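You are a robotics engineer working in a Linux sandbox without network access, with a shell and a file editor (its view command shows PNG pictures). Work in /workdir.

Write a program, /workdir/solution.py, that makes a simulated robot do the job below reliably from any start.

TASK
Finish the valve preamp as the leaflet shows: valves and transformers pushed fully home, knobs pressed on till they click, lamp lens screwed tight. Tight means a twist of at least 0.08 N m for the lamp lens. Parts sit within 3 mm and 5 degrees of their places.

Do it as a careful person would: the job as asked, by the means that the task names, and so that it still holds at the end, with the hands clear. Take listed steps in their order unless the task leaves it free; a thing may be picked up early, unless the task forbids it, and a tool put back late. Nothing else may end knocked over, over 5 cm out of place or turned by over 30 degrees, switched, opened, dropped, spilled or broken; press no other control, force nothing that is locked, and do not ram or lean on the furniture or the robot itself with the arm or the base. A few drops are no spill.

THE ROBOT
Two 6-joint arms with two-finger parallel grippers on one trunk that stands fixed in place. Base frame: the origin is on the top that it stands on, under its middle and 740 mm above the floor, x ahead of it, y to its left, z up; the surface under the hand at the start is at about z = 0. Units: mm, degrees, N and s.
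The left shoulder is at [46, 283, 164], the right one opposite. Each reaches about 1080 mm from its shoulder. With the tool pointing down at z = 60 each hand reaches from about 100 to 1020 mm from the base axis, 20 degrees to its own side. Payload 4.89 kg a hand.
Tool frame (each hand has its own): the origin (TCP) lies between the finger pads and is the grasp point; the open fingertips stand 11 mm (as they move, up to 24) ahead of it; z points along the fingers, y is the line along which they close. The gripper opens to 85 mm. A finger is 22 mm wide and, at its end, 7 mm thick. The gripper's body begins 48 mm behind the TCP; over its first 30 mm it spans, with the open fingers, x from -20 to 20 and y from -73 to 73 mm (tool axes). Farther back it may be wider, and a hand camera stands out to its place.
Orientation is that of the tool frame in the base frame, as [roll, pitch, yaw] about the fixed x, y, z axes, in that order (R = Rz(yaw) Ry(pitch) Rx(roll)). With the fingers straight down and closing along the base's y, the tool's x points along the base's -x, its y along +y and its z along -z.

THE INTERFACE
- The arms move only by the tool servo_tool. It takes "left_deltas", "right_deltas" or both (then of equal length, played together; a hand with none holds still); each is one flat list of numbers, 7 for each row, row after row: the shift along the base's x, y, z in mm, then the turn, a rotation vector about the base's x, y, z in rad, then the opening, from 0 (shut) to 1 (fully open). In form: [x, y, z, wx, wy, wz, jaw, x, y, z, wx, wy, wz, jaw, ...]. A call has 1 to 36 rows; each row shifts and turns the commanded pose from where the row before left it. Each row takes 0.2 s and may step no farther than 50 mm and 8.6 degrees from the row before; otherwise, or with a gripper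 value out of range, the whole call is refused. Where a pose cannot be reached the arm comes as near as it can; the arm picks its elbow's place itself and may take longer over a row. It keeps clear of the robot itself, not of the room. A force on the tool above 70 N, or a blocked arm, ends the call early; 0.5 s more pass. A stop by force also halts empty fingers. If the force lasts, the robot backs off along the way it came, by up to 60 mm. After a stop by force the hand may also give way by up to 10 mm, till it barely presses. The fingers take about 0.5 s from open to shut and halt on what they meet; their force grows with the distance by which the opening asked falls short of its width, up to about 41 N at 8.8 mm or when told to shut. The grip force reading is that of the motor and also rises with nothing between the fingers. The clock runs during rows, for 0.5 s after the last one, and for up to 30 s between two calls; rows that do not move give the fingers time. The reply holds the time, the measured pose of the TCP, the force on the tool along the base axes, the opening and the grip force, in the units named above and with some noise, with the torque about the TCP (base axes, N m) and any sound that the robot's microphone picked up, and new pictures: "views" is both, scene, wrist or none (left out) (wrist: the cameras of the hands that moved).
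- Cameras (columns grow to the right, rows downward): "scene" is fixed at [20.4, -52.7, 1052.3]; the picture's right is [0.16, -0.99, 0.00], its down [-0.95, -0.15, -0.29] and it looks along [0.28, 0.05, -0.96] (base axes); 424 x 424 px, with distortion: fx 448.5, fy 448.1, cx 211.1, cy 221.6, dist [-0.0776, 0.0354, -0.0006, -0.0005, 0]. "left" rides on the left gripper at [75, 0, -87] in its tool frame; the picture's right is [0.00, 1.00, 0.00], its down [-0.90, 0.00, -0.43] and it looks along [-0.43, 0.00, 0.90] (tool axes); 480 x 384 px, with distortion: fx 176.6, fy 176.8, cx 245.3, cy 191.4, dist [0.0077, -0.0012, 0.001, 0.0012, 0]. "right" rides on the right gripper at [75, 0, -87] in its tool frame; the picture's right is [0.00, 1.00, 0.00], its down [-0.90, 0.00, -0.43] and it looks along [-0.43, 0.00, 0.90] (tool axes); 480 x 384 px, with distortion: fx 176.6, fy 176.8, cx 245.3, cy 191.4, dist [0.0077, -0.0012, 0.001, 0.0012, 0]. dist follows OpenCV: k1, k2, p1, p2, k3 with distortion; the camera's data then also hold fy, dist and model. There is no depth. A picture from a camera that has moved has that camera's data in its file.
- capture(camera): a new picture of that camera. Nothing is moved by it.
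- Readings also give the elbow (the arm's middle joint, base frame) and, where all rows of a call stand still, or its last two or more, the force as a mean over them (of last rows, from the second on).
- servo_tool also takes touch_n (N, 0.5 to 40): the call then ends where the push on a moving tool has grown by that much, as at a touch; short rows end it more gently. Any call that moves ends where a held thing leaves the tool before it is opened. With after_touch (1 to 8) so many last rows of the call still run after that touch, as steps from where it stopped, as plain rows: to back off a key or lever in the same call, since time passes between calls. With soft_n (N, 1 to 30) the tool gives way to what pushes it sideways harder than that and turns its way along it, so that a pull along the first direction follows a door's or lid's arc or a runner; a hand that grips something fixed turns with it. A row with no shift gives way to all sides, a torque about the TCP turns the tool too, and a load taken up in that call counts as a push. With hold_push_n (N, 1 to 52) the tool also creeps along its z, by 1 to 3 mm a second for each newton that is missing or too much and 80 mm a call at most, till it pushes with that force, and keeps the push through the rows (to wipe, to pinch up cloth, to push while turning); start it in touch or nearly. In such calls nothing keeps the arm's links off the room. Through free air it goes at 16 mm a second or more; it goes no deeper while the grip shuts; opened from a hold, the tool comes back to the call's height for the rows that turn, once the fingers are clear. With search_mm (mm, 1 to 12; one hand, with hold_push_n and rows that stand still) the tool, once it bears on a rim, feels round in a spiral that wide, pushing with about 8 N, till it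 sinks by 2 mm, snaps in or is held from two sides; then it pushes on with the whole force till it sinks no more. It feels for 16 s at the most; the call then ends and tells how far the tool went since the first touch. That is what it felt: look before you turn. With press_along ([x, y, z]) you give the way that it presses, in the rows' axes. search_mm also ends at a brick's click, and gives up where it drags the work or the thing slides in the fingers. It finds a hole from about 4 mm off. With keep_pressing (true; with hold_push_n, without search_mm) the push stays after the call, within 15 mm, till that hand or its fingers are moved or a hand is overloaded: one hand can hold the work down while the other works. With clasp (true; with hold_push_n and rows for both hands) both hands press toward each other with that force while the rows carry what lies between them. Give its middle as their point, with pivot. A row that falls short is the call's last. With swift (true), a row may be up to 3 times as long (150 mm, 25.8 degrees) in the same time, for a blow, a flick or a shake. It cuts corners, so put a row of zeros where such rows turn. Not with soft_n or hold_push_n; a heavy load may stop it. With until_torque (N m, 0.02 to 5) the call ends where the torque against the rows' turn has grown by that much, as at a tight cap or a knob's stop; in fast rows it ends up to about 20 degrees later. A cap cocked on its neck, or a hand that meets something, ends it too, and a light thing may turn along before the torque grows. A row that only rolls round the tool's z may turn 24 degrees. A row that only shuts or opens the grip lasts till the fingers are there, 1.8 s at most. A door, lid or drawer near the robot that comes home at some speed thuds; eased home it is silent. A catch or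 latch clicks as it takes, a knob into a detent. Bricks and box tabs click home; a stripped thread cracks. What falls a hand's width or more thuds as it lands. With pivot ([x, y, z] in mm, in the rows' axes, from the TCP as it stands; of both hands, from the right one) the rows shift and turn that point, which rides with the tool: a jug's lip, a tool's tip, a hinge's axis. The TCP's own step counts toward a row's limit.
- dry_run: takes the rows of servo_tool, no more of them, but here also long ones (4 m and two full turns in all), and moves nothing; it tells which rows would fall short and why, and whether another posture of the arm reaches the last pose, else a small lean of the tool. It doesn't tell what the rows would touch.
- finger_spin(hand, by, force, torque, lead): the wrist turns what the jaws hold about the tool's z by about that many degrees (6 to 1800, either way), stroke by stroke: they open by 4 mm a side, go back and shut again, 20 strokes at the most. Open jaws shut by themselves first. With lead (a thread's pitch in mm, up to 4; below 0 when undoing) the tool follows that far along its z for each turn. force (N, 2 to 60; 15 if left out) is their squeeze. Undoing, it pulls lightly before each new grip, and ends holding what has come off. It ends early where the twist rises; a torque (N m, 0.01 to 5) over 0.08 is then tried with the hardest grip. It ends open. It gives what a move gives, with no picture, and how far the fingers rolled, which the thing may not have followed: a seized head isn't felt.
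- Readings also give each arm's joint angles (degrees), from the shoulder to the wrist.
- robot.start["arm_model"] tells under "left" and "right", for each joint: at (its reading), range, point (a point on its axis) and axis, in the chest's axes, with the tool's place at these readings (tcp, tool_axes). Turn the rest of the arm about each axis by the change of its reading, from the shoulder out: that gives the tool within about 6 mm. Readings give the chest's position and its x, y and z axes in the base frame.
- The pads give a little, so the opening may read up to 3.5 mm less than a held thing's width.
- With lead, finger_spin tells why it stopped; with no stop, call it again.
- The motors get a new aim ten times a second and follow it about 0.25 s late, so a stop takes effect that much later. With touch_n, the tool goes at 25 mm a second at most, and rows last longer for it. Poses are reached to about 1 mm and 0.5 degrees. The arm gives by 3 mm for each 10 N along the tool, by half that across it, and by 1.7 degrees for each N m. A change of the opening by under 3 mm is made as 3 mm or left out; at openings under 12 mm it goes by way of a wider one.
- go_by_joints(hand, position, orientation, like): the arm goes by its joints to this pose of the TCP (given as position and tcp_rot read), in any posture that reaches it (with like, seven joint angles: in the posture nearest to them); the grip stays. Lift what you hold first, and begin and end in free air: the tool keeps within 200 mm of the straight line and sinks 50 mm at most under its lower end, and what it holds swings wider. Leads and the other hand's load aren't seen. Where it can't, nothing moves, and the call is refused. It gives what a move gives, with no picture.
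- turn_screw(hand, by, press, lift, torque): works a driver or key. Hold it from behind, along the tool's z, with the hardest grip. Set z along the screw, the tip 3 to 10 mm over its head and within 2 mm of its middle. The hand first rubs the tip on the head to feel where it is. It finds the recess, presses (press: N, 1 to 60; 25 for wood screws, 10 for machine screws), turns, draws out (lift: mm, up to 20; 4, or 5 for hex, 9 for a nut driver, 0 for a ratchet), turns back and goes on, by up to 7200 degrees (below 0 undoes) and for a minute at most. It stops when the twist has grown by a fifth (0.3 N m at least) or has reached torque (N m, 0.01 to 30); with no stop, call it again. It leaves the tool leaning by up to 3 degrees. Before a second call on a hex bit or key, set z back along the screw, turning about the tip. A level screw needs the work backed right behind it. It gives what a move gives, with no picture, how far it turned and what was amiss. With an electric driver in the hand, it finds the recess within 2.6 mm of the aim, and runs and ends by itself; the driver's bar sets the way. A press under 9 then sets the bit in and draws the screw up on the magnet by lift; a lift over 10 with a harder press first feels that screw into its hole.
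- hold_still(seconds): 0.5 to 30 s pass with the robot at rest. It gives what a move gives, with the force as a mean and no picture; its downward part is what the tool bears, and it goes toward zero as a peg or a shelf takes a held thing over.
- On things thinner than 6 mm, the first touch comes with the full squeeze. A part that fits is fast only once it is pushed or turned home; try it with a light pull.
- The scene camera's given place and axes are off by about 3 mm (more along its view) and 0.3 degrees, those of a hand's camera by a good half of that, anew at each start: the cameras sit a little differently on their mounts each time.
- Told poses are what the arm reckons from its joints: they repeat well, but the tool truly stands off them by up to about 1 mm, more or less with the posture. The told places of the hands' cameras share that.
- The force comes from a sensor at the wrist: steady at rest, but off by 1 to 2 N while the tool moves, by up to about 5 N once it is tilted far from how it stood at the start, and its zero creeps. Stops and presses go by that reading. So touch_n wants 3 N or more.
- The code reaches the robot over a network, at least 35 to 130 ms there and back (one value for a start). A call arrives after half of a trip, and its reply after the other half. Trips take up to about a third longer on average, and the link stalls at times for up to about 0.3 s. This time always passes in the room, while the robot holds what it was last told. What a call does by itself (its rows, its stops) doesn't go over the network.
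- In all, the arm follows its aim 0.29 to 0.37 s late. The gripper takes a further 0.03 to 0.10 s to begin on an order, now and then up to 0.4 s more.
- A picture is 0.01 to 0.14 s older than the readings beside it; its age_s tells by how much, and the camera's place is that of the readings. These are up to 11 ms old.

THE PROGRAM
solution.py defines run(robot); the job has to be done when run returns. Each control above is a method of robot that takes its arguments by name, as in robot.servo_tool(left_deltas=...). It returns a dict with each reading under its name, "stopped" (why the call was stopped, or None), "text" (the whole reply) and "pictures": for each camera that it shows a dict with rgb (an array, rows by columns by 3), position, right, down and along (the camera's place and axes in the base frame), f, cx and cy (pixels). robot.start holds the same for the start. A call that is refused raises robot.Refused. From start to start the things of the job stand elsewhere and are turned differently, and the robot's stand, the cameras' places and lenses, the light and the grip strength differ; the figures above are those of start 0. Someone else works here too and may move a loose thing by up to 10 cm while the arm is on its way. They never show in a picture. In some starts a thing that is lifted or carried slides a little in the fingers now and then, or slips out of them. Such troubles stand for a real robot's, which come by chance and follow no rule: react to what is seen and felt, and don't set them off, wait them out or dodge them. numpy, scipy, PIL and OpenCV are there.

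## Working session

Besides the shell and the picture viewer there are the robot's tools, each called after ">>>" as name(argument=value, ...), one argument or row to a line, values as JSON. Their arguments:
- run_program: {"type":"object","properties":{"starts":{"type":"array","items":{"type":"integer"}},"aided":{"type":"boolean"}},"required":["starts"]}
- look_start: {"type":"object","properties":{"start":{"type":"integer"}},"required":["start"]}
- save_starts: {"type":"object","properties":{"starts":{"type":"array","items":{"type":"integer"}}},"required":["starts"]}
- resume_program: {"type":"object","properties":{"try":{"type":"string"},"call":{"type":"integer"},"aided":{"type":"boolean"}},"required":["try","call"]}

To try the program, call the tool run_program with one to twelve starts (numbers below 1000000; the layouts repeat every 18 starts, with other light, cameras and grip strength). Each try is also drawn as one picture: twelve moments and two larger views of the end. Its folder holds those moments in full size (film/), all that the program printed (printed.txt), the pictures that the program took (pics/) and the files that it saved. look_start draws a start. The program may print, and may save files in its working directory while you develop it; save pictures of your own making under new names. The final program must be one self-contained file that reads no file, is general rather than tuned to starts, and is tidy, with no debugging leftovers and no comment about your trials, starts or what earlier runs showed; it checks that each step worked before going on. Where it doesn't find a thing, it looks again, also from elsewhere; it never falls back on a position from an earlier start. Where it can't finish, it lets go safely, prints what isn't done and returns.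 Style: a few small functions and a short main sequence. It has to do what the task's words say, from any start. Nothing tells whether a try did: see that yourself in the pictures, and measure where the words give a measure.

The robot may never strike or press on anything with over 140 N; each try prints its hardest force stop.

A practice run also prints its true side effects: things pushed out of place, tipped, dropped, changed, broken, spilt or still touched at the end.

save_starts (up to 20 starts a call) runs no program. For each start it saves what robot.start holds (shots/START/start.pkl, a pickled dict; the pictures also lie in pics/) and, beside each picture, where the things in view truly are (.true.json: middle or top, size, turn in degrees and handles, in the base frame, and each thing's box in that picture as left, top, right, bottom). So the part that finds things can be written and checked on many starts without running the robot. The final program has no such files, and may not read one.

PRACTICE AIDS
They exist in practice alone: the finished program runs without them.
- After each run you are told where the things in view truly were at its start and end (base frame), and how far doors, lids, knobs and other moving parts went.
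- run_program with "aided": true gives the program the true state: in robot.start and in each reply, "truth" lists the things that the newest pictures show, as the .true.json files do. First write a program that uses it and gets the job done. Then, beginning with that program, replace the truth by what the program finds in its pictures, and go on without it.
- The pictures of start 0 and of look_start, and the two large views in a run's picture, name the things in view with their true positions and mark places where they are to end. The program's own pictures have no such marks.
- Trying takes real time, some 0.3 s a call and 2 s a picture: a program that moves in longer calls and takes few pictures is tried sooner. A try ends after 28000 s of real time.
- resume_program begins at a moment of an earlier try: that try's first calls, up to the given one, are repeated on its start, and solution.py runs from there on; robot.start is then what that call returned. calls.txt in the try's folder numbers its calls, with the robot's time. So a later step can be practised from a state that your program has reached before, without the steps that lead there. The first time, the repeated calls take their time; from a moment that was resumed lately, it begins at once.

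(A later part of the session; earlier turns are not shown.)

View /workdir/pics/v.png

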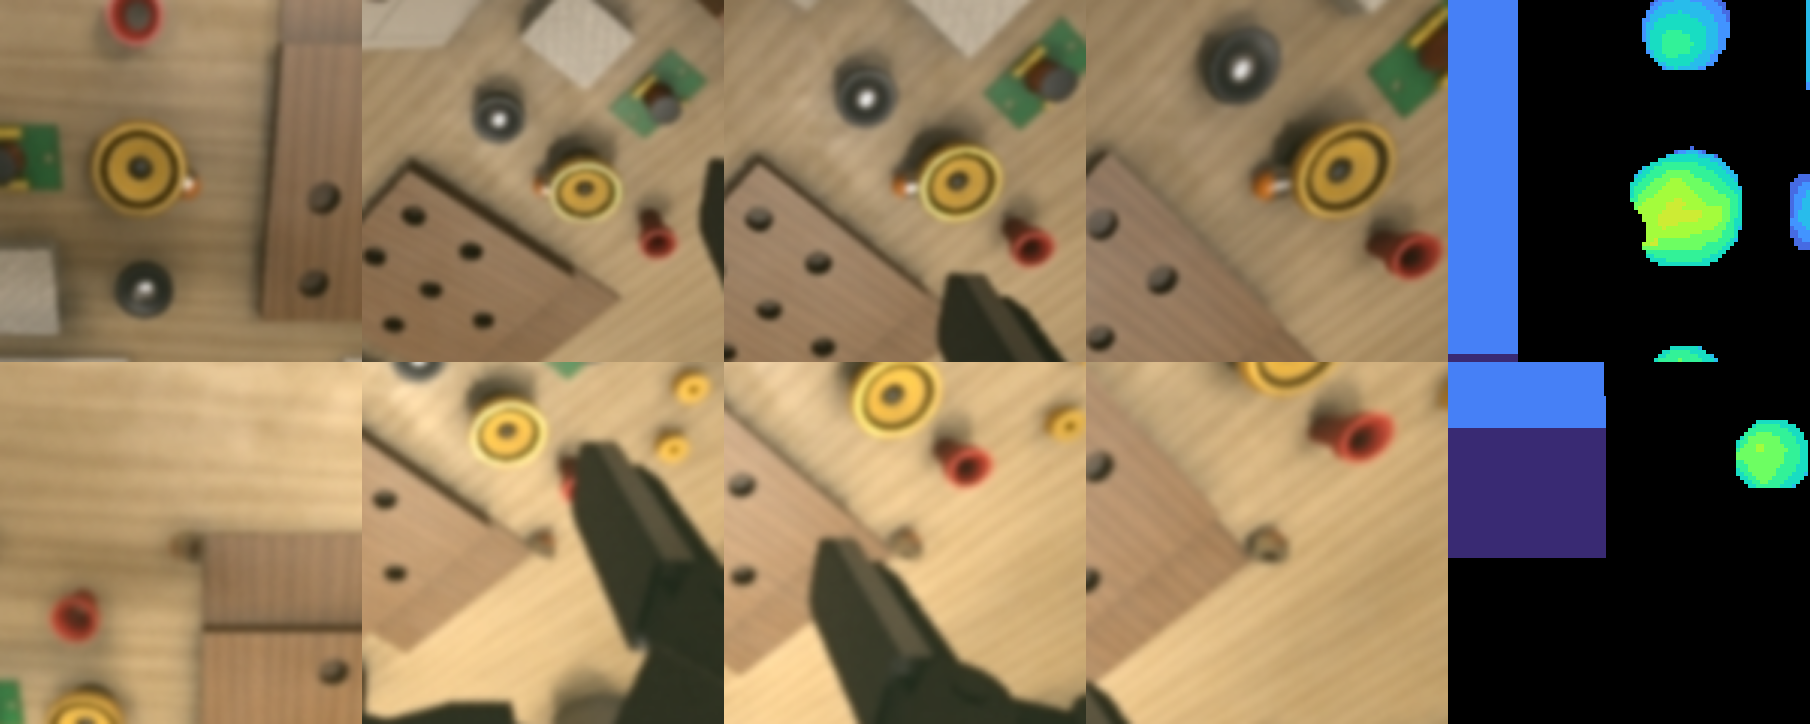

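```bash
cd /workdir; ls; ls dev | tail -80; wc -l src/*.py; cat dev/t_lens.py; cat dev/rb.py
```

```text
build.sh
data
dev
dry.txt
log.txt
pics
runs
shots
solution.py
src
start0
truths.py
ba.py
ba0.pkl
base.py
cam.py
det.sh
e1.py
e117.py
e2.py
e20.py
e3.py
e4.py
e5.py
e6.py
e7.py
e8.py
e9.py
e_lag.py
e_lens.py
e_stuck.py
exp_head.py
he0.pkl
lib.py
log.py
mosaic.py
off.py
rb.py
rv.py
setmat.py
show.py
sm.sh
sol_042.py
sol_045.py
src_ctx6
src_ctx7
src_ctx8
stress.py
stress_tail.py
sub.py
t.py
t1.py
t_109.py
t_109b.py
t_110.py
t_110b.py
t_110c.py
t_97.py
t_bad.py
t_cal.py
t_dbg.py
t_det.py
t_dry.py
t_first.py
t_fit.py
t_furn.py
t_hold.py
t_hover.py
t_hull.py
t_insp.py
t_inv.py
t_last.py
t_lens.py
t_mat.py
t_mem.py
t_plan.py
t_prof.py
t_rand.py
t_re.py
t_rel.py
t_state.py
t_stats.py
t_stuck.py
t_top.py
t_track.py
t_up.py
t_why.py
t_x.py
tmp_exp.py
vw.py
   54 src/00_head.py
  192 src/10_arm.py
  135 src/20_view.py
   95 src/30_chassis.py
  226 src/40_shapes.py
  174 src/50_bench.py
  256 src/60_plans.py
  269 src/70_world.py
   92 src/75_ways.py
  251 src/80_work.py
   36 src/90_main.py
 1780 total
from rb import *
from t_why import show_relief
run,q=sys.argv[1],np.array([float(sys.argv[2]),float(sys.argv[3]),10])
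b,V,F=rebuild(run,420); b.take_stock(V); show(b); loud([LENS])
D=[json.load(open(f[:-3]+'json')) for f in F]; hi=[d['position'][2]>350 and abs(d['along'][2]+0.903)<0.02 for d in D]
starts=[k for k in range(36,len(F)-23) if all(hi[k:k+24]) and not hi[k-1]]
print([(F[k].split('/')[-1],np.round(D[k]['position']).tolist()) for k in range(starts[1]-6,len(F)) if not hi[k]][:40])
b.fitted={s:seated(kd,s) for kd,s in LEAFLET[:10]}; b.astray={KNOB,LENS}; b.loose=[]
k=starts[1]; V=[mk(b,f) for f in F[k:k+24]]; b.take_stock(V); show(b)
for a in b.arms: a.p,a.R=a.rest
for p in b.wanted(LENS): print(p.position,len(grasps(b.relief(p),p,1)))
ims=[]
for v in nearest(V,q,2)+[mk(b,f) for f in F[k+24:k+27]]:
    u,w=v.project(q).astype(int); ims.append(np.pad(np.uint8(np.exp(v.log)-10),((60,60),(60,60),(0,0)))[w:w+120,u:u+120])
show_relief(b,q,90,f'/tmp/{run}.png')
Image.fromarray(np.concatenate([cv2.resize(i if i.shape==(120,120,3) else np.zeros((120,120,3),np.uint8),(362,362),interpolation=cv2.INTER_CUBIC) for i in ims[1:]]+[np.array(Image.open(f'/tmp/{run}.png'))],1)).save(f'/tmp/{run}_v.png')
pickle.dump((b.fixed.heights,b.rack,b.chassis,[(p.position,p.axes) for p in b.loose]),open(f'/tmp/{run}.pkl','wb'))
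from rv import *
import lib
Arm.can_follow=lambda s,poses,then=(): True
def pics(run): return sorted(glob.glob(f'/workdir/runs/{run}/pics/*.png'),key=lambda f:int(f.split('/')[-1].split('_')[0]))[3:]
def mk(b,f):
    d=json.load(open(f[:-3]+'json')); d['rgb']=np.array(Image.open(f).convert('RGB')); a=b.arms['left' in f.split('/')[-1]]; o=b.partner(a)
    al,dn=np.array(d['along']),np.array(d['down']); z=unit(0.903*al-0.43*dn); a.R=frame(z,np.array(d['right'])); a.p=d['position']-a.R@CAMERA_MOUNT+a.offset; a.width=85
    o.p,o.R=o.rest; v=View(a,d); v.hide_hand(o); v.rgb=d['rgb']; v.n=int(f.split('/')[-1].split('_')[0]); return v
def rebuild(run,basey):
    b=Bench(Rb())
    for a in b.arms:
        a.base=np.array([60.1,a.sign*basey,164.]); rest=np.r_[(a.base+REST[a.side])[:2],300]; a.rest=rest,a.rolled(rest,-Z,0)
    for a in b.arms: a.shunned=b.partner(a).upper_arm(*b.partner(a).rest)
    F=pics(run); views=[mk(b,f) for f in F[:24]]; cal=[mk(b,f) for f in F[24:36]]
    for arm in b.arms: arm.table_colour=table_colour([v for v in views if v.arm is arm])
    s,b.chassis=find_deck(views,Placed(350*X,0),bare_deck(),400)
    b.fixed=surroundings(find_stands(views),120)
    b.arms[1].hand_eye,left=calibrate([v for v in cal if v.arm.side=='left'],b.chassis)
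    close=[v for v in cal if v.arm.side=='right']; b.arms[0].hand_eye,b.chassis=calibrate(close,b.chassis)
    b.arms[1].shift_reckoning(b.chassis.position-left.position)
    b.deck=fine_detail(close,grid(b.chassis.at(DECK_TOP*Z),DECK_HALF,1,b.chassis.axes),1)
    for v in views: v.place(v.arm.hand_eye)
    return b,views,F
def loud(kinds):
    c=Bench.candidates
    def cc(s,kind,*a):
        r=c(s,kind,*a)
        if kind in kinds: print('  ',kind.name,[(p.position.round().tolist(),round(p.axis[2],1),round(p.colour,2),round(p.edge,2),round(p.score,2)) for p in r])
        return r
    Bench.candidates=cc
def show(b): print([(p.kind.name[:5],p.position.round().tolist()) for p in b.loose],b.mapped)
```

```bash
cd /workdir; cat src/50_bench.py
```

```text
# ---------------------------------------------------------------- the bench

RACK_HOLES = np.array([(-29, 0, 20)] + [(x, y, 20) for x in (33, 95) for y in (-60, 0, 60)], float)


def flat(x0, x1, y0, y1, z, material=None):
    return np.array([x0, y0, z], float), (x1 - x0) * X, (y1 - y0) * Y, material


def border(face):
    corner, first, second, _ = face
    return [corner, corner + first, corner + first + second, corner + second, corner]


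RACK_FACES = [flat(-60, 125, -95, 95, 20, "rack"), flat(-125, -60, -95, 95, 4, "rack")]
STAND_FACE = (np.array([-97.3, -210, 2]), np.array([152.0, 0, 263]), 420 * Y, "paper")
RACK = panels(RACK_FACES + [flat(-145, -130, -95, 95, 0, "table"), flat(135, 150, -95, 95, 0, "table"),
                            flat(-125, 125, 105, 120, 0, "table"), flat(-125, 125, -120, -105, 0, "table")],
              [border(face) for face in RACK_FACES] + [hole + 11 * heading(np.arange(0, 361, 15.0)) for hole in RACK_HOLES], 20)
STAND = panels([STAND_FACE, flat(-125, -101, -210, 210, 0, "table"), flat(-96, 0, 215, 240, 0, "table"),
                flat(-96, 0, -240, -215, 0, "table")], [border(STAND_FACE)], 24)


def every_pose(places, axes):
    return np.repeat(places, len(axes), 0), np.tile(axes, (len(places), 1, 1))


def settle_on_table(shape, position, axes, views, spread):
    """Fit the place of something that stands level; give the score of the fit and the place."""
    position, axes, colour, edge = refine(shape, position, axes, views, (spread, spread, 0, 0, 0, spread / 3))
    return colour * edge, Placed(position, np.degrees(np.arctan2(axes[1, 0], axes[0, 0])))


def find_furniture(shape, views, middle, half, yaws, count, apart):
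    """The best few places, in this area, of something that stands on the table."""
    poses = every_pose(grid(np.r_[middle, 0], half, 20).reshape(-1, 3), np.array([turn(Z, yaw) for yaw in yaws]))
    fits = [settle_on_table(shape, position, axes, nearest(views, position - 60 * X, 8), 9)
            for position, axes in search(shape, *poses, views, count, apart)]
    return sorted(fits, key=lambda fit: -fit[0])


def find_rack(views):
    for score, rack in find_furniture(RACK, views, (380, 0), (200, 300), range(0, 360, 15), 8, 30):
        if score > 0.2:
            return rack
    raise Setback("the rack was not found")


def find_stands(views):
    return [stand for score, stand in find_furniture(STAND, views, (650, -150), (150, 500), range(-30, 31, 10), 3, 300)[:2]
            if score > 0.25]


def sheet(face):
    """Points less than a millimetre apart on a flat face."""
    corner, first, second, _ = face
    a, b = (np.linspace(0 * side, side, int(np.linalg.norm(side[:2]) / 0.7) + 2) for side in (first, second))
    return (corner + a[:, None] + b).reshape(-1, 3).astype(np.float32)


def sheets(*faces):
    return np.concatenate([sheet(face) for face in faces])


CHASSIS_TOPS = sheets(flat(-92, 92, -149, 149, SOCKET_TOP), flat(-92, 92, -157, -148, 54), flat(-92, 92, 148, 157, 54),
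                      flat(22, 88, 72, 143, 104), *[flat(x - 4, x + 4, y - 4, y + 4, 67) for x, y in POSTS.values()])
RACK_TOPS = sheets(*RACK_FACES)
STAND_TOPS = sheets(STAND_FACE, flat(54, 260, -210, 210, 265))
ROBOT_TOPS = sheets(flat(-150, 72, -32, 32, 100), flat(-48, 48, -48, 48, 40), flat(-100, -15, -25, 25, 1100),
                    flat(-25, 145, 335, 505, 190), flat(-25, 145, -505, -335, 190))


class Relief:
    """The height of everything on the bench, one cell a millimetre."""
    CORNER, SIZE = np.array([-200, -620]), np.array([1100, 1240])

    def __init__(self, heights):
        self.heights = heights.astype(np.float16, copy=False)
        self.wider = {}

    def cells(self, points):
        return tuple(np.moveaxis(np.clip(points[..., :2] - self.CORNER + 0.5, 0, self.SIZE - 1).astype(int), -1, 0))

    def at(self, points):
        return self.heights[self.cells(points)]

    def plus(self, *clouds):
        heights = self.heights.astype(np.float32)
        for points in clouds:
            np.maximum.at(heights, self.cells(points), points[:, 2].astype(np.float32))
        return Relief(heights)

    def widened(self, margin):
        if margin not in self.wider:
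            disc = np.linalg.norm(grid(0, (margin, margin), 1), axis=-1) <= (margin + 0.3 if margin < 12 else np.inf)
            self.wider[margin] = Relief(cv2.dilate(self.heights.astype(np.float32), disc.astype(np.uint8)))
        return self.wider[margin]

    def headroom(self, points, margin):
        """How far the points (last axis but one) stay above everything within the margin."""
        return (points[..., 2] - self.widened(margin).at(points)).min(-1)


UPRIGHT, INVERTED = np.eye(3), turn(X, 180)
LYING = np.array([frame(heading(h), Z) for h in np.arange(0.0, 360, 15)])


def fit_part(kind, position, axes, views, spread):
    """Fit a part to the views that show it best. Only a lying plug may tilt; a metal valve is tried both ways round."""
    if abs(axes[2, 2]) > 0.95:
        starts, spread = [axes], (spread, spread, 0, 0, 0, 0)
    elif kind.pins:
        starts, spread = [axes] + [axes @ turn(Y, 180)] * (kind is METAL), (spread,) * 3 + (2 * spread, 2 * spread, 0)
    else:
        starts, spread = [axes], (spread, 0, spread, 0, 5 * spread, 0)
    fits = [Part(kind, *refine(kind.fine, position, start, nearest(views, position), spread)) for start in starts]
    return max(fits, key=lambda part: part.score)


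def any_way_up(part, views, ground):
    """A knob or the lens in the attitude that fits best, since it may have toppled."""
    kind = part.kind
    attitudes = {KNOB: [UPRIGHT, INVERTED, *LYING[::3] @ turn(X, 8)], LENS: [UPRIGHT, *LYING[::3]]}.get(kind, [])
    fits = [fit_part(kind, np.r_[part.position[:2], ground.at(part.position) - (kind.skin @ axes[2]).min()], axes, views, 2.5)
            for axes in attitudes]
    return max([part] + fits, key=lambda fit: fit.edge * fit.colour ** 0.2)


def racked_parts(views, rack):
    """The plugs that stand in the rack's holes."""
    found = []
    for hole in rack.at(RACK_HOLES):
        fits = [Part(kind, *refine(kind.fine, hole + (kind.length / 2 - kind.pins) * Z, UPRIGHT, nearest(views, hole + 30 * Z, 6),
                                   (0,) * 6, rounds=1)) for kind in (TALL, SHORT, METAL, RED, BLUE)]
        best = max(fits, key=lambda part: part.colour * part.edge)
        if best.edge > 0.33 and best.colour > 0.2:
            found.append(best)
    return found


def loose_parts(kind, views, ground, taken, middle, half, count, dropped):
    """The likeliest parts of this kind that rest on the ground in this area."""
    places = grid(np.r_[middle[:2], 0], half, 8 if kind.pins else 4)
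    places[..., 2] = ground.at(places)
    evidence, weights = 0, 1e-9
    for view in views:
        weight = view.sample(view.clear, places) * view.steepness(places) ** 12
        shows = view.shows[..., np.unique(kind.rough.materials)].max(-1) / np.float32(255)
        evidence, weights = evidence + weight * view.sample(shows, places + kind.radius * Z), weights + weight
    places = places[(evidence / weights > 0.4) & (taken.widened(5).at(places) == 0)]
    attitudes = [*LYING] + [INVERTED] * (dropped and kind in (METAL, RED, BLUE)) if kind.pins else [UPRIGHT]
    positions, axes = every_pose(places, np.array(attitudes))
    positions[:, 2] += np.where(np.abs(axes[:, 2, 2]) > 0.5, kind.length / 2, 17)
    fits = [fit_part(kind, *pose, views, 4) for pose in search(kind.rough, positions, axes, views, count, 25)]
    return [part for part in fits if not 0.4 < abs(part.axis[2]) < 0.95 and part.skin[:, 2].min() > -3 - 18 * part.score]


def other_things(views, known):
    """Points on top of whatever else hides the table, carved out of the space that the known things leave."""
    floor = grid(np.array([380.0, 0, 0]), (380, 520), 2)
    heights, rising = np.zeros(floor.shape[:2], np.float32), True
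    for level in range(12, 116, 8):
        free, looks = 0, 0
        for view in views:
            table, weight = view.clear * view.shows[..., MATERIAL_INDEX["table"]] / 255, view.steepness(floor) ** 4
            free = free + weight * view.sample(table, floor + level * Z)
            looks = looks + weight * view.sample(view.clear, floor + level * Z)
        filled = (free < 0.15 * looks) & (looks > 0.3)
        rising = filled & (rising | (level <= 36))
        heights[rising] = level + 4
    heights[known.widened(4).at(floor) > 0] = 0
    solid = cv2.morphologyEx((heights > 0).astype(np.uint8), cv2.MORPH_OPEN, cv2.getStructuringElement(cv2.MORPH_ELLIPSE, (8, 8)))
    tops = (floor + heights[..., None] * Z)[solid > 0]
    return np.concatenate([tops + corner for corner in (0 * Z, X, Y, X + Y)])
```

```bash
cd /workdir; cat src/00_head.py src/70_world.py
```

```text
"""Finish the valve preamp: plug in the valves and transformers, press on the knobs, screw in the lens.

The wrist cameras are calibrated on the chassis's sockets and then survey the bench. Each part is
found by fitting its shape to the pictures, picked up where the fingers have room, passed to the
other hand if it has to be set upright, and pushed home by feel. Units: mm, degrees, N.
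"""
import itertools
from contextlib import suppress
from dataclasses import dataclass, replace
from functools import cache, cached_property, lru_cache

import cv2
import numpy as np
from scipy.optimize import least_squares
from scipy.spatial.transform import Rotation

X, Y, Z = np.eye(3)
SIDES = (X, Y, -X, -Y)


class Setback(Exception):
    """A step did not work out; the caller may look again and retry."""


class Mishap(Setback):
    """Something went wrong with a part at the fingers, so that it may have toppled."""

    def __init__(self, kind, what):
        super().__init__(f"the {kind.name} {what}")
        self.kind = kind


def unit(v):
    return v / np.linalg.norm(v, axis=-1, keepdims=True)


def turn(axis, degrees):
    return Rotation.from_rotvec(np.radians(degrees) * unit(axis)).as_matrix()


def heading(degrees):
    return np.stack([np.cos(np.radians(degrees)), np.sin(np.radians(degrees)), 0 * degrees], -1)


def angle(a, b):
    return np.degrees(np.arccos(np.clip(unit(a) @ unit(b), -1, 1)))


def frame(z, y):
    """Tool axes with the fingers pointing along z and closing as nearly as possible along y."""
    x = unit(np.cross(y, z))
    return np.stack([x, np.cross(z, x), z], -1)




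# ---------------------------------------------------------------- keeping track of the bench

DOWN = np.diag([-1.0, 1.0, -1.0])
SWEEP = [(590, 340), (590, 200), (590, 60), (425, 60), (425, 200), (425, 340), (285, 340), (285, 200), (285, 60),
         (145, 60), (145, 200), (65, 130)]      # where the camera goes, mirrored for the right arm
WORK_AREA = np.array([370.0, -20]), (350, 400)
WHOLE_BENCH = np.array([340.0, 0]), (380, 500)


@lru_cache(3)
def relief_of(fixed, chassis, rack, loose, fitted):
    furniture = [thing.at(tops) for thing, tops in ((chassis, CHASSIS_TOPS), (rack, RACK_TOPS)) if thing]
    return fixed.plus(*furniture, *[part.skin for part in loose], *[chassis.at(part.skin) for part in fitted])


def surroundings(stands, unknown):
    """The robot's own body, the leaflets' stands, the wall behind them, and a guess for what is still unseen."""
    x, y = np.ogrid[:Relief.SIZE[0], :Relief.SIZE[1]]
    wall = x + Relief.CORNER[0] > max([stand.position[0] + 105 for stand in stands], default=690)
    beyond = np.abs(y + Relief.CORNER[1]) > 520
    heights = np.maximum(np.float32(1100 * wall), np.float32(np.maximum(150 * beyond, unknown)))
    return Relief(heights).plus(ROBOT_TOPS, *[stand.at(STAND_TOPS) for stand in stands])


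class Bench:
    """What is known about the bench, and the looking that keeps it up to date."""

    def __init__(self, robot):
        self.robot, self.arms = robot, [Arm(robot, "right"), Arm(robot, "left")]
        for arm in self.arms:
            arm.shunned = self.partner(arm).upper_arm(*self.partner(arm).rest)
        self.fixed = surroundings([], 230)
        self.chassis = self.rack = self.deck = None
        self.loose, self.fitted = [], {}      # fitted parts are kept by seat, in the chassis's frame
        self.mapped = False                   # all parts were found once, so all else is known not to belong to the job
        self.sweep_shifts = itertools.cycle([(0, 0, 0), (-35, 30, 0), (20, -45, -20)])
        self.astray = set()                   # the kinds of which a part has been dropped or lost sight of
        self.letdowns = []                    # where a part seemed to be but could not be had

    def relief(self, *without):
        loose = tuple(part for part in self.loose if part not in without)
        return relief_of(self.fixed, self.chassis, self.rack, loose, tuple(self.fitted.values()))

    def partner(self, arm):
        return self.arms[1 - self.arms.index(arm)]

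    def go(self, arm, p, R, then=()):
        """Travel to a pose if there is a way to it, and on from it; tell whether there was."""
        if any(np.linalg.norm((start - arm.p)[:2]) < 40 and np.linalg.norm(end - p) < 10 for start, end in arm.dead_ends):
            return False
        found = routes(self.relief(), arm, p, R)
        for poses in sorted(found, key=lambda poses: poses[0][0][2] // 50) if arm.held else found:      # parts are carried low
            if arm.can_follow(poses, then):
                arm.trail.append([(arm.p, arm.R)] + poses)
                arm.follow(poses)
                return True
        return False

    def retreats(self, arm):
        """Ways out of a tight spot: back along the last route, or a step aside."""
        if arm.trail and not arm.held:
            poses = arm.trail[-1]
            yield poses[np.argmin([np.linalg.norm(p - arm.p) for p, _ in poses])::-1], arm.trail[:-1]
        for direction in (unit((arm.p - arm.base) * (1, 1, 0)), *SIDES):
            if in_free_air(self.relief(), arm, arm.p + 40 * direction, arm.R, 8):
                yield [(arm.p + 40 * direction, arm.R)], arm.trail

    def park(self, arm):
        """Go to rest, backing out first where there is no direct way."""
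        for _ in range(len(arm.trail) + 5):
            if np.linalg.norm(arm.p - arm.rest[0]) < 10 or self.go(arm, *arm.rest):
                arm.trail = []
                return
            retreat = next((way for way in self.retreats(arm) if arm.can_follow(way[0])), None)
            if retreat is None:
                break
            poses, arm.trail = retreat
            arm.follow(poses)
        raise Setback(f"the {arm.side} arm has no way to its rest")

    def park_both(self):
        for arm in sorted(self.arms, key=lambda arm: -arm.sign * arm.p[1])[::-1]:
            self.park(arm)

    def picture(self, arm):
        view = View(arm, self.robot.capture(camera=arm.side)["pictures"][arm.side])
        view.hide_hand(self.partner(arm))
        if arm.held:
            view.hide(arm.held.moved(arm.p, arm.R).skin[::50])
        return view

    def look(self, arm, target, count=3, sights=(CAMERA_SIGHT,)):
        """Pictures of a place from several sides."""
        self.park(self.partner(arm))
        if arm.opening < FULL_OPENING and not arm.held:
            if not fits(self.relief(), arm.p, arm.R, FULL_OPENING, 8):
                self.park(arm)
            arm.grip(FULL_OPENING)
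        poses, views = list(viewpoints(self.relief(), arm, target, sights)), []

        def merit(pose):
            sight = target - pose[0] - pose[1] @ CAMERA_MOUNT
            novelty = sum(min(angle(sight, target - view.origin), 45) ** 0.5 for view in views)
            return novelty - pose[0][2] / 150 - abs(arm.roll(*pose) - arm.roll(arm.p, arm.R)) / 500
        while poses and len(views) < count:
            poses.sort(key=merit)
            if self.go(arm, *poses.pop()):
                views.append(self.picture(arm))
        return views

    def sweep(self):
        """Pictures of the whole bench from above, each time from other places."""
        views, shift = [], next(self.sweep_shifts)
        for arm in self.arms:
            self.park(self.partner(arm))
            for x, y in SWEEP:
                camera = np.add((x, y, 377.0), shift) * (1, arm.sign, 1)
                R = turn(Z, 130 * -arm.sign) @ DOWN if x > 500 else DOWN
                if self.go(arm, camera - R @ CAMERA_MOUNT, R):
                    if arm.opening < FULL_OPENING:
                        arm.grip(FULL_OPENING)
                    views.append(self.picture(arm))
        return views

    def calibrate_hand(self, arm):
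        """Learn how this hand's camera sits; give the chassis's place as this arm reckons it."""
        self.park(self.partner(arm))
        sights = [(0, -135, -Z), (50, -45, -Z), (-50, 45, -Z), (0, 135, -Z),
                  (-30, 0, unit(0.45 * X - Z)), (30, 0, unit(-0.45 * arm.sign * Y - Z))]
        poses = [aimed(arm, self.chassis.at((20, y, DECK_TOP)), 200, roll, z) for y, roll, z in sights]
        views = [self.picture(arm) for pose in poses if self.go(arm, *pose)]
        arm.hand_eye, chassis = calibrate(views, self.chassis)
        return views, chassis

    def get_bearings(self):
        """Find the chassis and the furniture, calibrate both cameras on the sockets, and take stock."""
        for arm in self.arms:
            if not in_free_air(self.relief(), arm, arm.p, arm.R):
                above = np.r_[arm.p[:2], max(arm.p[2], 320)]
                arm.follow([(above, arm.R), (np.minimum(above, (560, np.inf, np.inf)), arm.R)])
        views = self.sweep()
        for arm in self.arms:
            arm.table_colour = table_colour([view for view in views if view.arm is arm])
        score, chassis = find_deck(views, Placed(350 * X, 0), bare_deck(), 400)
        if score < 0.35:
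            raise Setback("the chassis was not found")
        self.chassis, self.fixed = chassis, surroundings(find_stands(views), 120)
        (_, left), (close, self.chassis) = (self.calibrate_hand(arm) for arm in self.arms[::-1])
        self.arms[1].shift_reckoning(self.chassis.position - left.position)
        self.deck = fine_detail(close, grid(self.chassis.at(DECK_TOP * Z), DECK_HALF, 1, self.chassis.axes), 1)
        for view in views:
            view.place(view.arm.hand_eye)
        self.take_stock(views)

    def take_stock(self, views):
        """Find the furniture, the parts that are still loose, and whatever else is in the way."""
        self.rack = find_rack(views)
        around = self.fixed if self.mapped else surroundings(find_stands(views), 0)
        self.loose = racked_parts(views, self.rack)
        for kind in KIT:
            if self.missing(kind) > 0:
                area = WHOLE_BENCH if kind in self.astray else WORK_AREA
                for part in self.candidates(kind, views, around, *area, 2 * self.missing(kind) + 3):
                    if self.missing(kind) > 0 and part.seen and not self.taken(kind, around).widened(3).at(part.position):
                        self.loose.append(part)
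        if not self.mapped:
            self.fixed = around.plus(other_things(views, self.ground(around).plus(*[part.skin for part in self.loose])))
        self.mapped = not self.lost()

    def ground(self, fixed):
        return relief_of(fixed, self.chassis, self.rack, (), tuple(self.fitted.values()))

    def taken(self, kind, fixed):
        """Where no further part of this kind can lie. Only one that has gone astray may be on the chassis."""
        built = relief_of(fixed, self.chassis, None, (), tuple(self.fitted.values())).heights > 60 * (kind in self.astray)
        return Relief(built | (fixed.heights > 0)).plus(*[part.skin for part in self.loose])

    def candidates(self, kind, views, fixed, middle, half, count):
        """The likeliest further parts of this kind in this area, best first."""
        ground, taken = self.ground(fixed), self.taken(kind, fixed)
        parts = loose_parts(kind, views, ground, taken, middle, half, count, kind in self.astray)
        if kind in self.astray:
            parts = [any_way_up(part, views, ground) for part in parts if not taken.at(part.position)]
        return sorted((part for part in parts if not taken.at(part.position)), key=self.trust, reverse=True)

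    def trust(self, part):
        return part.score * 0.7 ** sum(np.linalg.norm(part.position - place) < 25 for place in self.letdowns)

    def give_up(self, part):
        """Forget a part, which may have been something else, so that the whole bench is searched afresh."""
        self.loose = [other for other in self.loose if other is not part]
        self.letdowns.append(part.position)
        self.mapped = False

    def on_chassis(self):
        return [part for part in self.loose if self.chassis.covers(part.position)]

    def wanted(self, kind):
        """The parts of this kind that could be fitted next; one that lies on the chassis has to go first."""
        return [part for part in self.on_chassis() if part.kind is kind] or [part for part in self.loose if part.kind is kind]

    def missing(self, kind):
        return KIT[kind] - sum(part.kind is kind for part in [*self.loose, *self.fitted.values()])

    def lost(self):
        return {kind for kind in KIT if self.missing(kind) > 0}

    def survey(self):
        views = self.sweep()
        self.find_chassis(views)
        self.take_stock(views)

    def chassis_in(self, views):
        """Where these pictures show the chassis, or None."""
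        for view, part in itertools.product(views, self.fitted.values()):
            view.hide(self.chassis.at(part.skin[::50]))
        deck = grid(self.chassis.at(DECK_TOP * Z), DECK_HALF, 1, self.chassis.axes)
        shown = np.max([view.sample(view.clear, deck) for view in views], 0)
        score, chassis = match_deck(views, self.chassis, self.deck * shown, 1, 6, np.arange(-2.05, 2.1, 0.1))
        if score < 0.4 and len(views) > 2:
            score, chassis = max((score, chassis), find_deck(views, self.chassis, self.deck, 130), key=lambda match: match[0])
        return chassis if score > 0.32 else None

    def find_chassis(self, views):
        chassis = self.chassis_in(views) if views else None
        if chassis is None:
            raise Setback("the chassis was not found")
        if chassis.gap(self.chassis) > 1.5:
            self.chassis = chassis

    def check_chassis(self, arm):
        """Glance at the chassis from over its front, and look at it from all sides if it seems to have moved."""
        views = self.look(arm, self.chassis.at((-70, 0, DECK_TOP)), 1)
        chassis = views and self.chassis_in(views)
        if not chassis or chassis.gap(self.chassis) > 2.5:
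            self.find_chassis(views + self.look(arm, self.chassis.at(DECK_TOP * Z), 3))

    def inspect(self, arm, part):
        """Look closely at a loose part and its neighbours, and note how they lie."""
        views = self.look(arm, part.position, 3, SIDELONG) or self.look(self.partner(arm), part.position, 3, SIDELONG)
        if not views:
            self.give_up(part)
            raise Setback(f"there is no view of the {part.kind.name}")
        self.loose.remove(part)
        if np.linalg.norm(part.position - self.rack.position) < 200:
            score, rack = settle_on_table(RACK, self.rack.position, self.rack.axes, views, 2)
            self.rack = rack if score > 0.15 else self.rack
        for k, other in enumerate(self.loose):
            if np.linalg.norm(other.position - part.position) < 110 and not other.inspected:
                fit = fit_part(other.kind, other.position, other.axes, views, 2)
                self.loose[k] = fit if fit.seen else other

        def likelihood(fit):
            return fit.seen, fit.score if np.linalg.norm(fit.position - part.position) < 25 else 0.8 * self.trust(fit)
        best = fit_part(part.kind, part.position, part.axes, views, 2.5)
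        if part.kind in self.astray:
            best = any_way_up(best, views, self.ground(self.fixed))
        for half, count in ((16, 2), (72, 3), (144, 3)):
            rivals = self.candidates(part.kind, views, self.fixed, part.position, (half, half), count)
            best = max([best] + rivals, key=likelihood)
            if best.seen and best.score > 1.35 * part.kind.faintest:
                break
        if not best.seen:
            self.give_up(part)
            raise Setback(f"the {part.kind.name} is not where it was")
        moved = np.linalg.norm(best.position - part.position)
        self.loose.append(replace(best, inspected=moved < 40, doubted=part.doubted and moved < 4, balked=part.balked))
```

```bash
cd /workdir; cat src/60_plans.py src/75_ways.py
```

```text
# ---------------------------------------------------------------- where a hand has room

HOVER = 45      # how far above its place a carried part waits


def fits(relief, p, R, opening, margin):
    """Whether the hand, at this pose and opening, has this much to spare."""
    points = hand_points(round(opening))
    cloud = p + points @ R.T
    return relief.headroom(cloud, margin) > 1.5 and relief.headroom(cloud[points[:, 2] < -60], 5) > 4


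def room(relief, p, R, opening):
    return max(itertools.takewhile(lambda margin: fits(relief, p, R, opening, margin), (1, 2, 3, 5, 8)), default=0)


def reaches(relief, arm, p, R):
    links = arm.links(p, R)
    return links is not None and relief.headroom(links, 50) > 50 \
        and np.linalg.norm(np.r_[links, [p - 120 * R[:, 2]]][:, None] - arm.shunned, axis=-1).min() > 125


def in_free_air(relief, arm, p, R, margin=20):
    points = hand_points(round(arm.width))
    if arm.held:
        points = np.r_[points, arm.held.skin[::150]]
    cloud = p + points @ R.T
    return cloud[:, 2].min() > 38 and reaches(relief, arm, p, R) and relief.headroom(cloud, margin) > 15


def route(relief, arm, p, R, via, height, margin):
    """The way up or down to this height, across and on to a pose, or None if it isn't clear."""
    stops = [(np.r_[arm.p[:2], height], arm.R), (np.r_[p[:2], height], R)]
    if all(in_free_air(relief, arm, *stop, margin) for stop in stops):
        if via:
            middle = np.r_[via, height]
            stops.insert(1, (middle, arm.rolled(middle, -Z, (arm.roll(*stops[0]) + arm.roll(*stops[1])) / 2)))
        poses = [pose for start, end in zip(stops, stops[1:]) for pose in arm.swing(start, end, 1.8 * margin)]
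        if all(in_free_air(relief, arm, *pose, margin) for pose in poses):
            return poses[:1] * 2 + poses + poses[-1:] * 2 + [(p, R)]


def routes(relief, arm, p, R):
    """Ways to this pose: high ones, and low ones, on which the arms come less close to each other."""
    low, high = sorted((arm.p[2], p[2]))
    for margin, via in ((20, None), (20, (330, 0)), (20, (330, 200 * arm.sign)), (8, None), (8, (330, 0))):
        for heights in (np.arange(high, 450, 20), np.arange(min(low, 200), high - 10, 20)):
            yield from itertools.islice(filter(None, (route(relief, arm, p, R, via, height, margin) for height in heights)), 1)


def leeway(p, R, twist):
    """Poses just round those through which a part is lowered to this pose and twisted there."""
    return [(p + height * Z + 8 * side, turn(Z, by) @ R) for height, by in ((HOVER, 0), (0, twist), (0, -twist)) for side in SIDES]


def aimed(arm, target, height, roll, z=-Z, sight=CAMERA_SIGHT):
    """The pose at which the hand's camera, from this far above, has the target on this line of sight."""
    p = target + height * Z
    for _ in range(4):
        R = arm.rolled(p, z, roll)
        p = target + R @ sight * height / (R[2] @ sight) - R @ CAMERA_MOUNT
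    return p, R


def viewpoints(relief, arm, target, sights):
    """Poses all round from which the hand's camera sees the target from close by."""
    for roll, sight in itertools.product(range(-150, 151, 30), sights):
        for height in (170, 200, 240, 290):
            p, R = aimed(arm, target, height, roll, sight=sight)
            if in_free_air(relief, arm, p, R) and relief.headroom(np.linspace(target, p + R @ CAMERA_MOUNT, 40)[12:], 1) > 0:
                yield p, R
                break


@dataclass
class Grasp:
    """A pose of the open hand round a part. A direct one lets the part go on to its place without being put down."""
    p: np.ndarray
    R: np.ndarray
    opening: float
    width: float
    back: float
    cost: float
    direct: bool = False

    @property
    def before(self):
        return self.p - self.back * self.R[:, 2]

    def penalty(self, part):
        """The extra cost of trying again what has failed on this part."""
        return 10 * sum(np.linalg.norm(self.p - other.p) < 15 and np.trace(self.R.T @ other.R) > 2 for other in part.balked)

    def room(self, relief):
        spare = room(relief, self.p, self.R, self.opening)
        return spare and min(spare, room(relief, (self.p + self.before) / 2, self.R, self.opening))


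def side_frames(part):
    """Tool axes that point down at a lying part and close across it, both ways round."""
    down = unit(part.axis * part.axis[2] - Z)
    return [frame(down, sign * np.cross(part.axis, down)) for sign in (1, -1)]


def top_grasps(part, plain):
    kind, upright = part.kind, part.axis[2] > 0
    width = kind.width(kind.hold, kind.length) if upright else kind.width(0, kind.length - kind.hold)
    for yaw, pitch, aside, (slack, lift) in itertools.product(range(0, 360, 15), (0,) if plain else (0, 15, -15, 30, -30),
                                                              (0, 4, -4), ((14, 0), (7, 0), (10, 3))):
        R = frame(-Z, heading(yaw)) @ turn(Y, pitch)
        height = kind.hold + lift + 6 + 5 * abs(np.sin(np.radians(pitch)))
        p = part.at(height if upright else kind.length - height) + R @ (aside, 0, 6 - tip_reach(width))
        cost = abs(pitch) / 8 + abs(aside) / 3 + (slack < 10) + lift
        yield Grasp(p, R, width + slack, width, kind.length - kind.hold + 20, cost, upright and pitch == lift == 0)


def side_grasps(part, plain):
    kind = part.kind
    leans = [(0, 0)] if plain else list(itertools.product((0, 15, -15, 30, -30), (0, 12, -12, 25, -25)))
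    for (rank, height), upright, (pitch, roll), (slack, depth) in itertools.product(
            enumerate(kind.sides), side_frames(part), leans, ((14, 8), (7, 8), (7, 4))):
        width = kind.width(height - 11, height + 11)
        R = upright @ turn(Y, pitch) @ turn(X, roll)
        direct = 16 <= height <= kind.hold + 16 and width > 28 and -0.1 < R[:, 2] @ part.axis < 0.3
        cost = rank / 3 + abs(pitch) / 8 + abs(roll) / 10 + (slack < 10) + 2 * (depth < 8)
        yield Grasp(part.at(height) - (tip_reach(width) - depth) * R[:, 2], R, width + slack, width, 45, cost, direct)


def slanted_grasps(part, plain):
    """Grasps from which a toppled knob or lens can be set down a quarter turn nearer to upright."""
    kind = part.kind
    width = kind.width(0 if part.standing else kind.hold, kind.length)
    frames = [frame(-Z, heading(yaw)) for yaw in range(0, 360, 30)] if part.standing else side_frames(part)
    for square, pitch, (slack, depth) in itertools.product(frames, (-30, 60, -38, 52, -1, 1), ((14, 8), (14, 6), (7, 6))):
        R, up, slant = square @ turn(Y, pitch), -np.sign(pitch) * square[:, 0], np.radians(abs(pitch))
        tips = part.position + (depth - 11 * np.sin(slant)) * square[:, 2] + (kind.hold - 11.5 + 11 * np.cos(slant)) * up
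        if up @ part.axis > -0.5:
            cost = abs(pitch) / 30 + 8 * (abs(pitch) < 30) + (slack < 10) + (depth < 8)
            yield Grasp(tips - tip_reach(width) * R[:, 2], R, width + slack, width, 45, cost)


def grasps(relief, part, least, plain=False):
    """The grasps at which the fingers have at least this much to spare, best first."""
    if part.kind.pins:
        family = top_grasps if part.standing else side_grasps
    else:
        family = top_grasps if part.axis[2] > 0.75 else slanted_grasps
    found = []
    for grasp in family(part, plain):
        spare = grasp.room(relief)
        if spare >= least:
            found.append(replace(grasp, cost=grasp.cost + grasp.penalty(part) + 12 / spare))
    return sorted(found, key=lambda grasp: grasp.cost)


def straddles(part):
    """Poses at which the nearly shut fingertips bear on the back of a lying part."""
    kind = part.kind
    for height, upright, roll, share in itertools.product(kind.sides, side_frames(part), (0, 12, -12, 25, -25), (0.6, 0.42)):
        width = kind.width(height - 11, height + 11)
        R = upright @ turn(X, roll)
        p = part.at(height) - (tip_reach(share * width) + width / 2 * np.sqrt(1 - share ** 2)) * R[:, 2]
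        yield Grasp(p, R, share * width, width, 25, abs(height - 0.5 * kind.length) / 10 + abs(roll) / 10 + (share < 0.5))


def drags(relief, part, plain):
    """Ways (straddle, shift) to slide a hemmed-in part to where it can be grasped, best first."""
    found = []
    holds = [hold for hold in straddles(part) if fits(relief, hold.p, hold.R, hold.opening, 2)] if not part.standing else []
    skin = part.skin[::23]
    skin[:, 2] = np.maximum(skin[:, 2], 0) + 1.5

    def rubs(shift):
        return (np.min([relief.at(skin + shift + 2 * side) for side in SIDES], 0) > skin[:, 2]).sum()
    along = np.degrees(np.arctan2(part.axis[1], part.axis[0]))
    for bearing in np.r_[along + np.arange(0, 360, 45), np.arange(0, 360, 90)]:
        left = holds
        for distance in range(8, 260, 8):
            shift = distance * heading(bearing)
            left = [hold for hold in left if fits(relief, hold.p + shift, hold.R, hold.opening, 2)]
            if not left or rubs(shift) > rubs(0 * shift) + 3:
                break
            if grasps(relief, part.moved(shift * (1 - 6 / distance)), 5 if plain else 3, plain):
                askew = abs(np.sin(np.radians(bearing - along)))
                found += [(hold.cost + hold.penalty(part) + distance / 20 + 2 * askew + 8 / room(relief, hold.p, hold.R, hold.opening),
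                           hold, shift * min(1, 110 / distance)) for hold in left]
                break
    return [way[1:] for way in sorted(found, key=lambda way: way[0])]


def meetings(relief, giver, taker, held):
    """Poses at which the giver offers its part's top to the taker, with the hands leaning toward each other."""
    for height, x, y, bearing in itertools.product((110, 150, 200), (200, 250, 160, 320), (-30, -90, 30), (0, 20, -20)):
        across = heading(90.0 * taker.sign + bearing)
        R = frame(-Z, across) @ frame(unit(Z - held.axis), Z + held.axis).T
        p = np.array([x, y, height]) - R @ held.position
        if in_free_air(relief, giver, p, R):
            for grasp in (end_grasp(held.moved(p, R), sign * R[:, 2]) for sign in (taker.sign, -taker.sign)):
                if all(in_free_air(relief, taker, q, grasp.R) for q in (grasp.p, grasp.before)):
                    yield (p, R), grasp


def end_grasp(part, closing):
    """The grasp that takes a part along its axis, from the top."""
    kind = part.kind
    width = kind.width(kind.hold, kind.length)
    return Grasp(part.at(kind.hold + tip_reach(width)), frame(-part.axis, closing), width + 26, width,
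                 kind.length - kind.hold + 25, 0, True)


def resting(held, place, attitude):
    """The pose at which the held part, in this attitude, rests on the place."""
    R = attitude @ frame(held.axis, Y).T
    return place - R @ held.position * (1, 1, 0) - (held.skin[::45] @ R[2]).min() * Z, R


def placings(relief, arm, held, place, tilt=0, twist=0):
    """Poses, the roomiest first, at which the held part rests on the place and can be twisted this far either way."""
    found = []
    opening = held.kind.width(held.kind.hold if held.axis[2] < -0.75 else 0, held.kind.length) + 9
    for yaw in range(0, 360, 15):
        poses = [resting(held, place, turn(Z, yaw + by) @ turn(Y, tilt)) for by in ((0, -twist, twist) if twist else (0,))]
        p, R = poses[0]
        if reaches(relief, arm, p, R) and reaches(relief, arm, p + 40 * Z, R) and abs(arm.roll(p, R)) + twist < 165:
            spare = min(room(relief, *pose, opening) for pose in poses)
            sideways = abs(R[:, 2] @ arm.wrist_axes(p, R[:, 2])[0])
            if spare and sideways < 0.7:
                found.append((12 / spare + sideways + abs(arm.roll(p, R)) / 300, p, R))
    return [pose[1:] for pose in sorted(found, key=lambda pose: pose[0])]


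def gripped(part, p, R):
    """The part in the frame of a tool at this pose, once the pads have centred it."""
    held = part.relative(p, R)
    return replace(held, position=held.position * (1, 0, 1), axes=frame(unit(held.axis * (1, 0, 1)), Y))


def way_out(relief, part, grasp):
    """A small shift that takes a grasped part out from under whatever it lies against."""
    skin = part.skin[::23]

    def crowding(shift):
        return (relief.widened(8).at(skin + shift) > skin[:, 2] + 20).mean() + np.linalg.norm(shift) / 1000
    shifts = [shift for shift in 12 * heading(np.arange(0.0, 360, 30)) if fits(relief, grasp.p + shift, grasp.R, grasp.width, 2)
              and (relief.at(skin + shift) < np.maximum(skin[:, 2], 0) + 3).all()]
    return min([0 * Z] + shifts, key=crowding)


def free_spots(relief):
    """Places on the table in front of the robot, the roomiest first."""
    spots = grid(np.array([220.0, -20, 0]), (120, 220), 20).reshape(-1, 3)
    clear = sum((relief.widened(margin).at(spots) == 0) * 1.0 for margin in (35, 50, 70, 95))
    order = np.argsort(np.linalg.norm(spots - (190, -20, 0), axis=1) / 80 - clear)
    return spots[order][clear[order] > 0]


# ---------------------------------------------------------------- choosing what to do

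TWIST = 25      # a plug's pins meet their holes every 45 degrees, so it is twisted this far either way


@dataclass
class Way:
    """One handling of a part. Without a finisher, it is only carried, or slid by the shift, to where there is room."""
    arm: Arm
    part: Part
    grasp: Grasp
    finisher: Arm = None
    shift: np.ndarray = None


def seated(kind, seat):
    """A part that is home, in the chassis's frame."""
    return Part(kind, np.r_[(SOCKETS | POSTS)[seat], kind.home + kind.length / 2], UPRIGHT)


def can_reach(relief, arm, grasp, then=()):
    """Whether the arm gets from its rest to this grasp and on. Poses at which the robot is in its own way are remembered."""
    key = tuple(np.r_[grasp.p / 25, 4 * grasp.R.ravel()].round())
    if key in arm.barred or not all(reaches(relief, arm, p, grasp.R) for p in (grasp.p, grasp.before)):
        return False
    for poses in itertools.islice(routes(relief, arm, grasp.before, grasp.R), 2):
        if arm.can_follow(poses, [(grasp.p, grasp.R), *then]):
            arm.barred.discard(key)
            return True
        arm.barred.add(key)
    return False


def finishers(bench, kind, seat):
    """The arms that can bring such a part home, with reach to spare if any can."""
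    home = seated(kind, seat).moved(bench.chassis.position, bench.chassis.axes)
    relief, grasp = bench.relief(*bench.on_chassis()), end_grasp(home, Y)
    for height in (170, 80):
        arms = [arm for arm in bench.arms if any(
            can_reach(relief, arm, replace(grasp, p=p, R=R, back=height), leeway(p, R, TWIST))
            for p, R in placings(relief, arm, gripped(home, grasp.p, grasp.R), home.at(0), 0, TWIST))]
        if arms:
            return arms
    raise Setback(f"no hand reaches {seat}")


def direct_ways(bench, part, arms, least):
    """Ways to take a part straight to its seat. One that lies is passed from hand to hand to set it upright."""
    relief = bench.relief(part)
    if not part.kind.pins and np.ptp(relief.at(part.skin)) > 1:      # it may stand askew
        return
    for grasp, finisher in itertools.product(grasps(relief, part, least), arms):
        arm = finisher if part.standing else bench.partner(finisher)
        if grasp.direct and can_reach(relief, arm, grasp) \
                and (part.standing or any(meetings(relief, arm, finisher, gripped(part, grasp.p, grasp.R)))):
            yield Way(arm, part, grasp, finisher)


def clearing_ways(bench, part, least):
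    """Ways to get a part out of a tight place."""
    relief = bench.relief(part)
    for grasp, arm in itertools.product(grasps(relief, part, least), bench.arms):
        if can_reach(relief, arm, grasp):
            yield Way(arm, part, grasp)
    for plain in (True, False):
        for (hold, shift), arm in itertools.product(drags(relief, part, plain), bench.arms):
            if reaches(relief, arm, hold.p + shift, hold.R) and can_reach(relief, arm, hold):
                yield Way(arm, part, hold, shift=shift)


def blockers(bench, part):
    """The neighbours without which this part could be got at."""
    for other in bench.loose:
        if other is not part and np.linalg.norm(other.position - part.position) < 120:
            relief = bench.relief(part, other)
            if grasps(relief, part, 3) or drags(relief, part, True) or drags(relief, part, False):
                yield other


def ways(bench, kind, arms):
    """All ways to get on with a part of this kind, the safest first."""
    parts = sorted(bench.wanted(kind), key=lambda part: not part.inspected)
    for least in (3, 2, 1):
        for part in parts:
            yield from direct_ways(bench, part, arms, least)
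        for part in parts:
            yield from clearing_ways(bench, part, least)
        for part in parts:
            for other in blockers(bench, part):
                yield from clearing_ways(bench, other, least)
```

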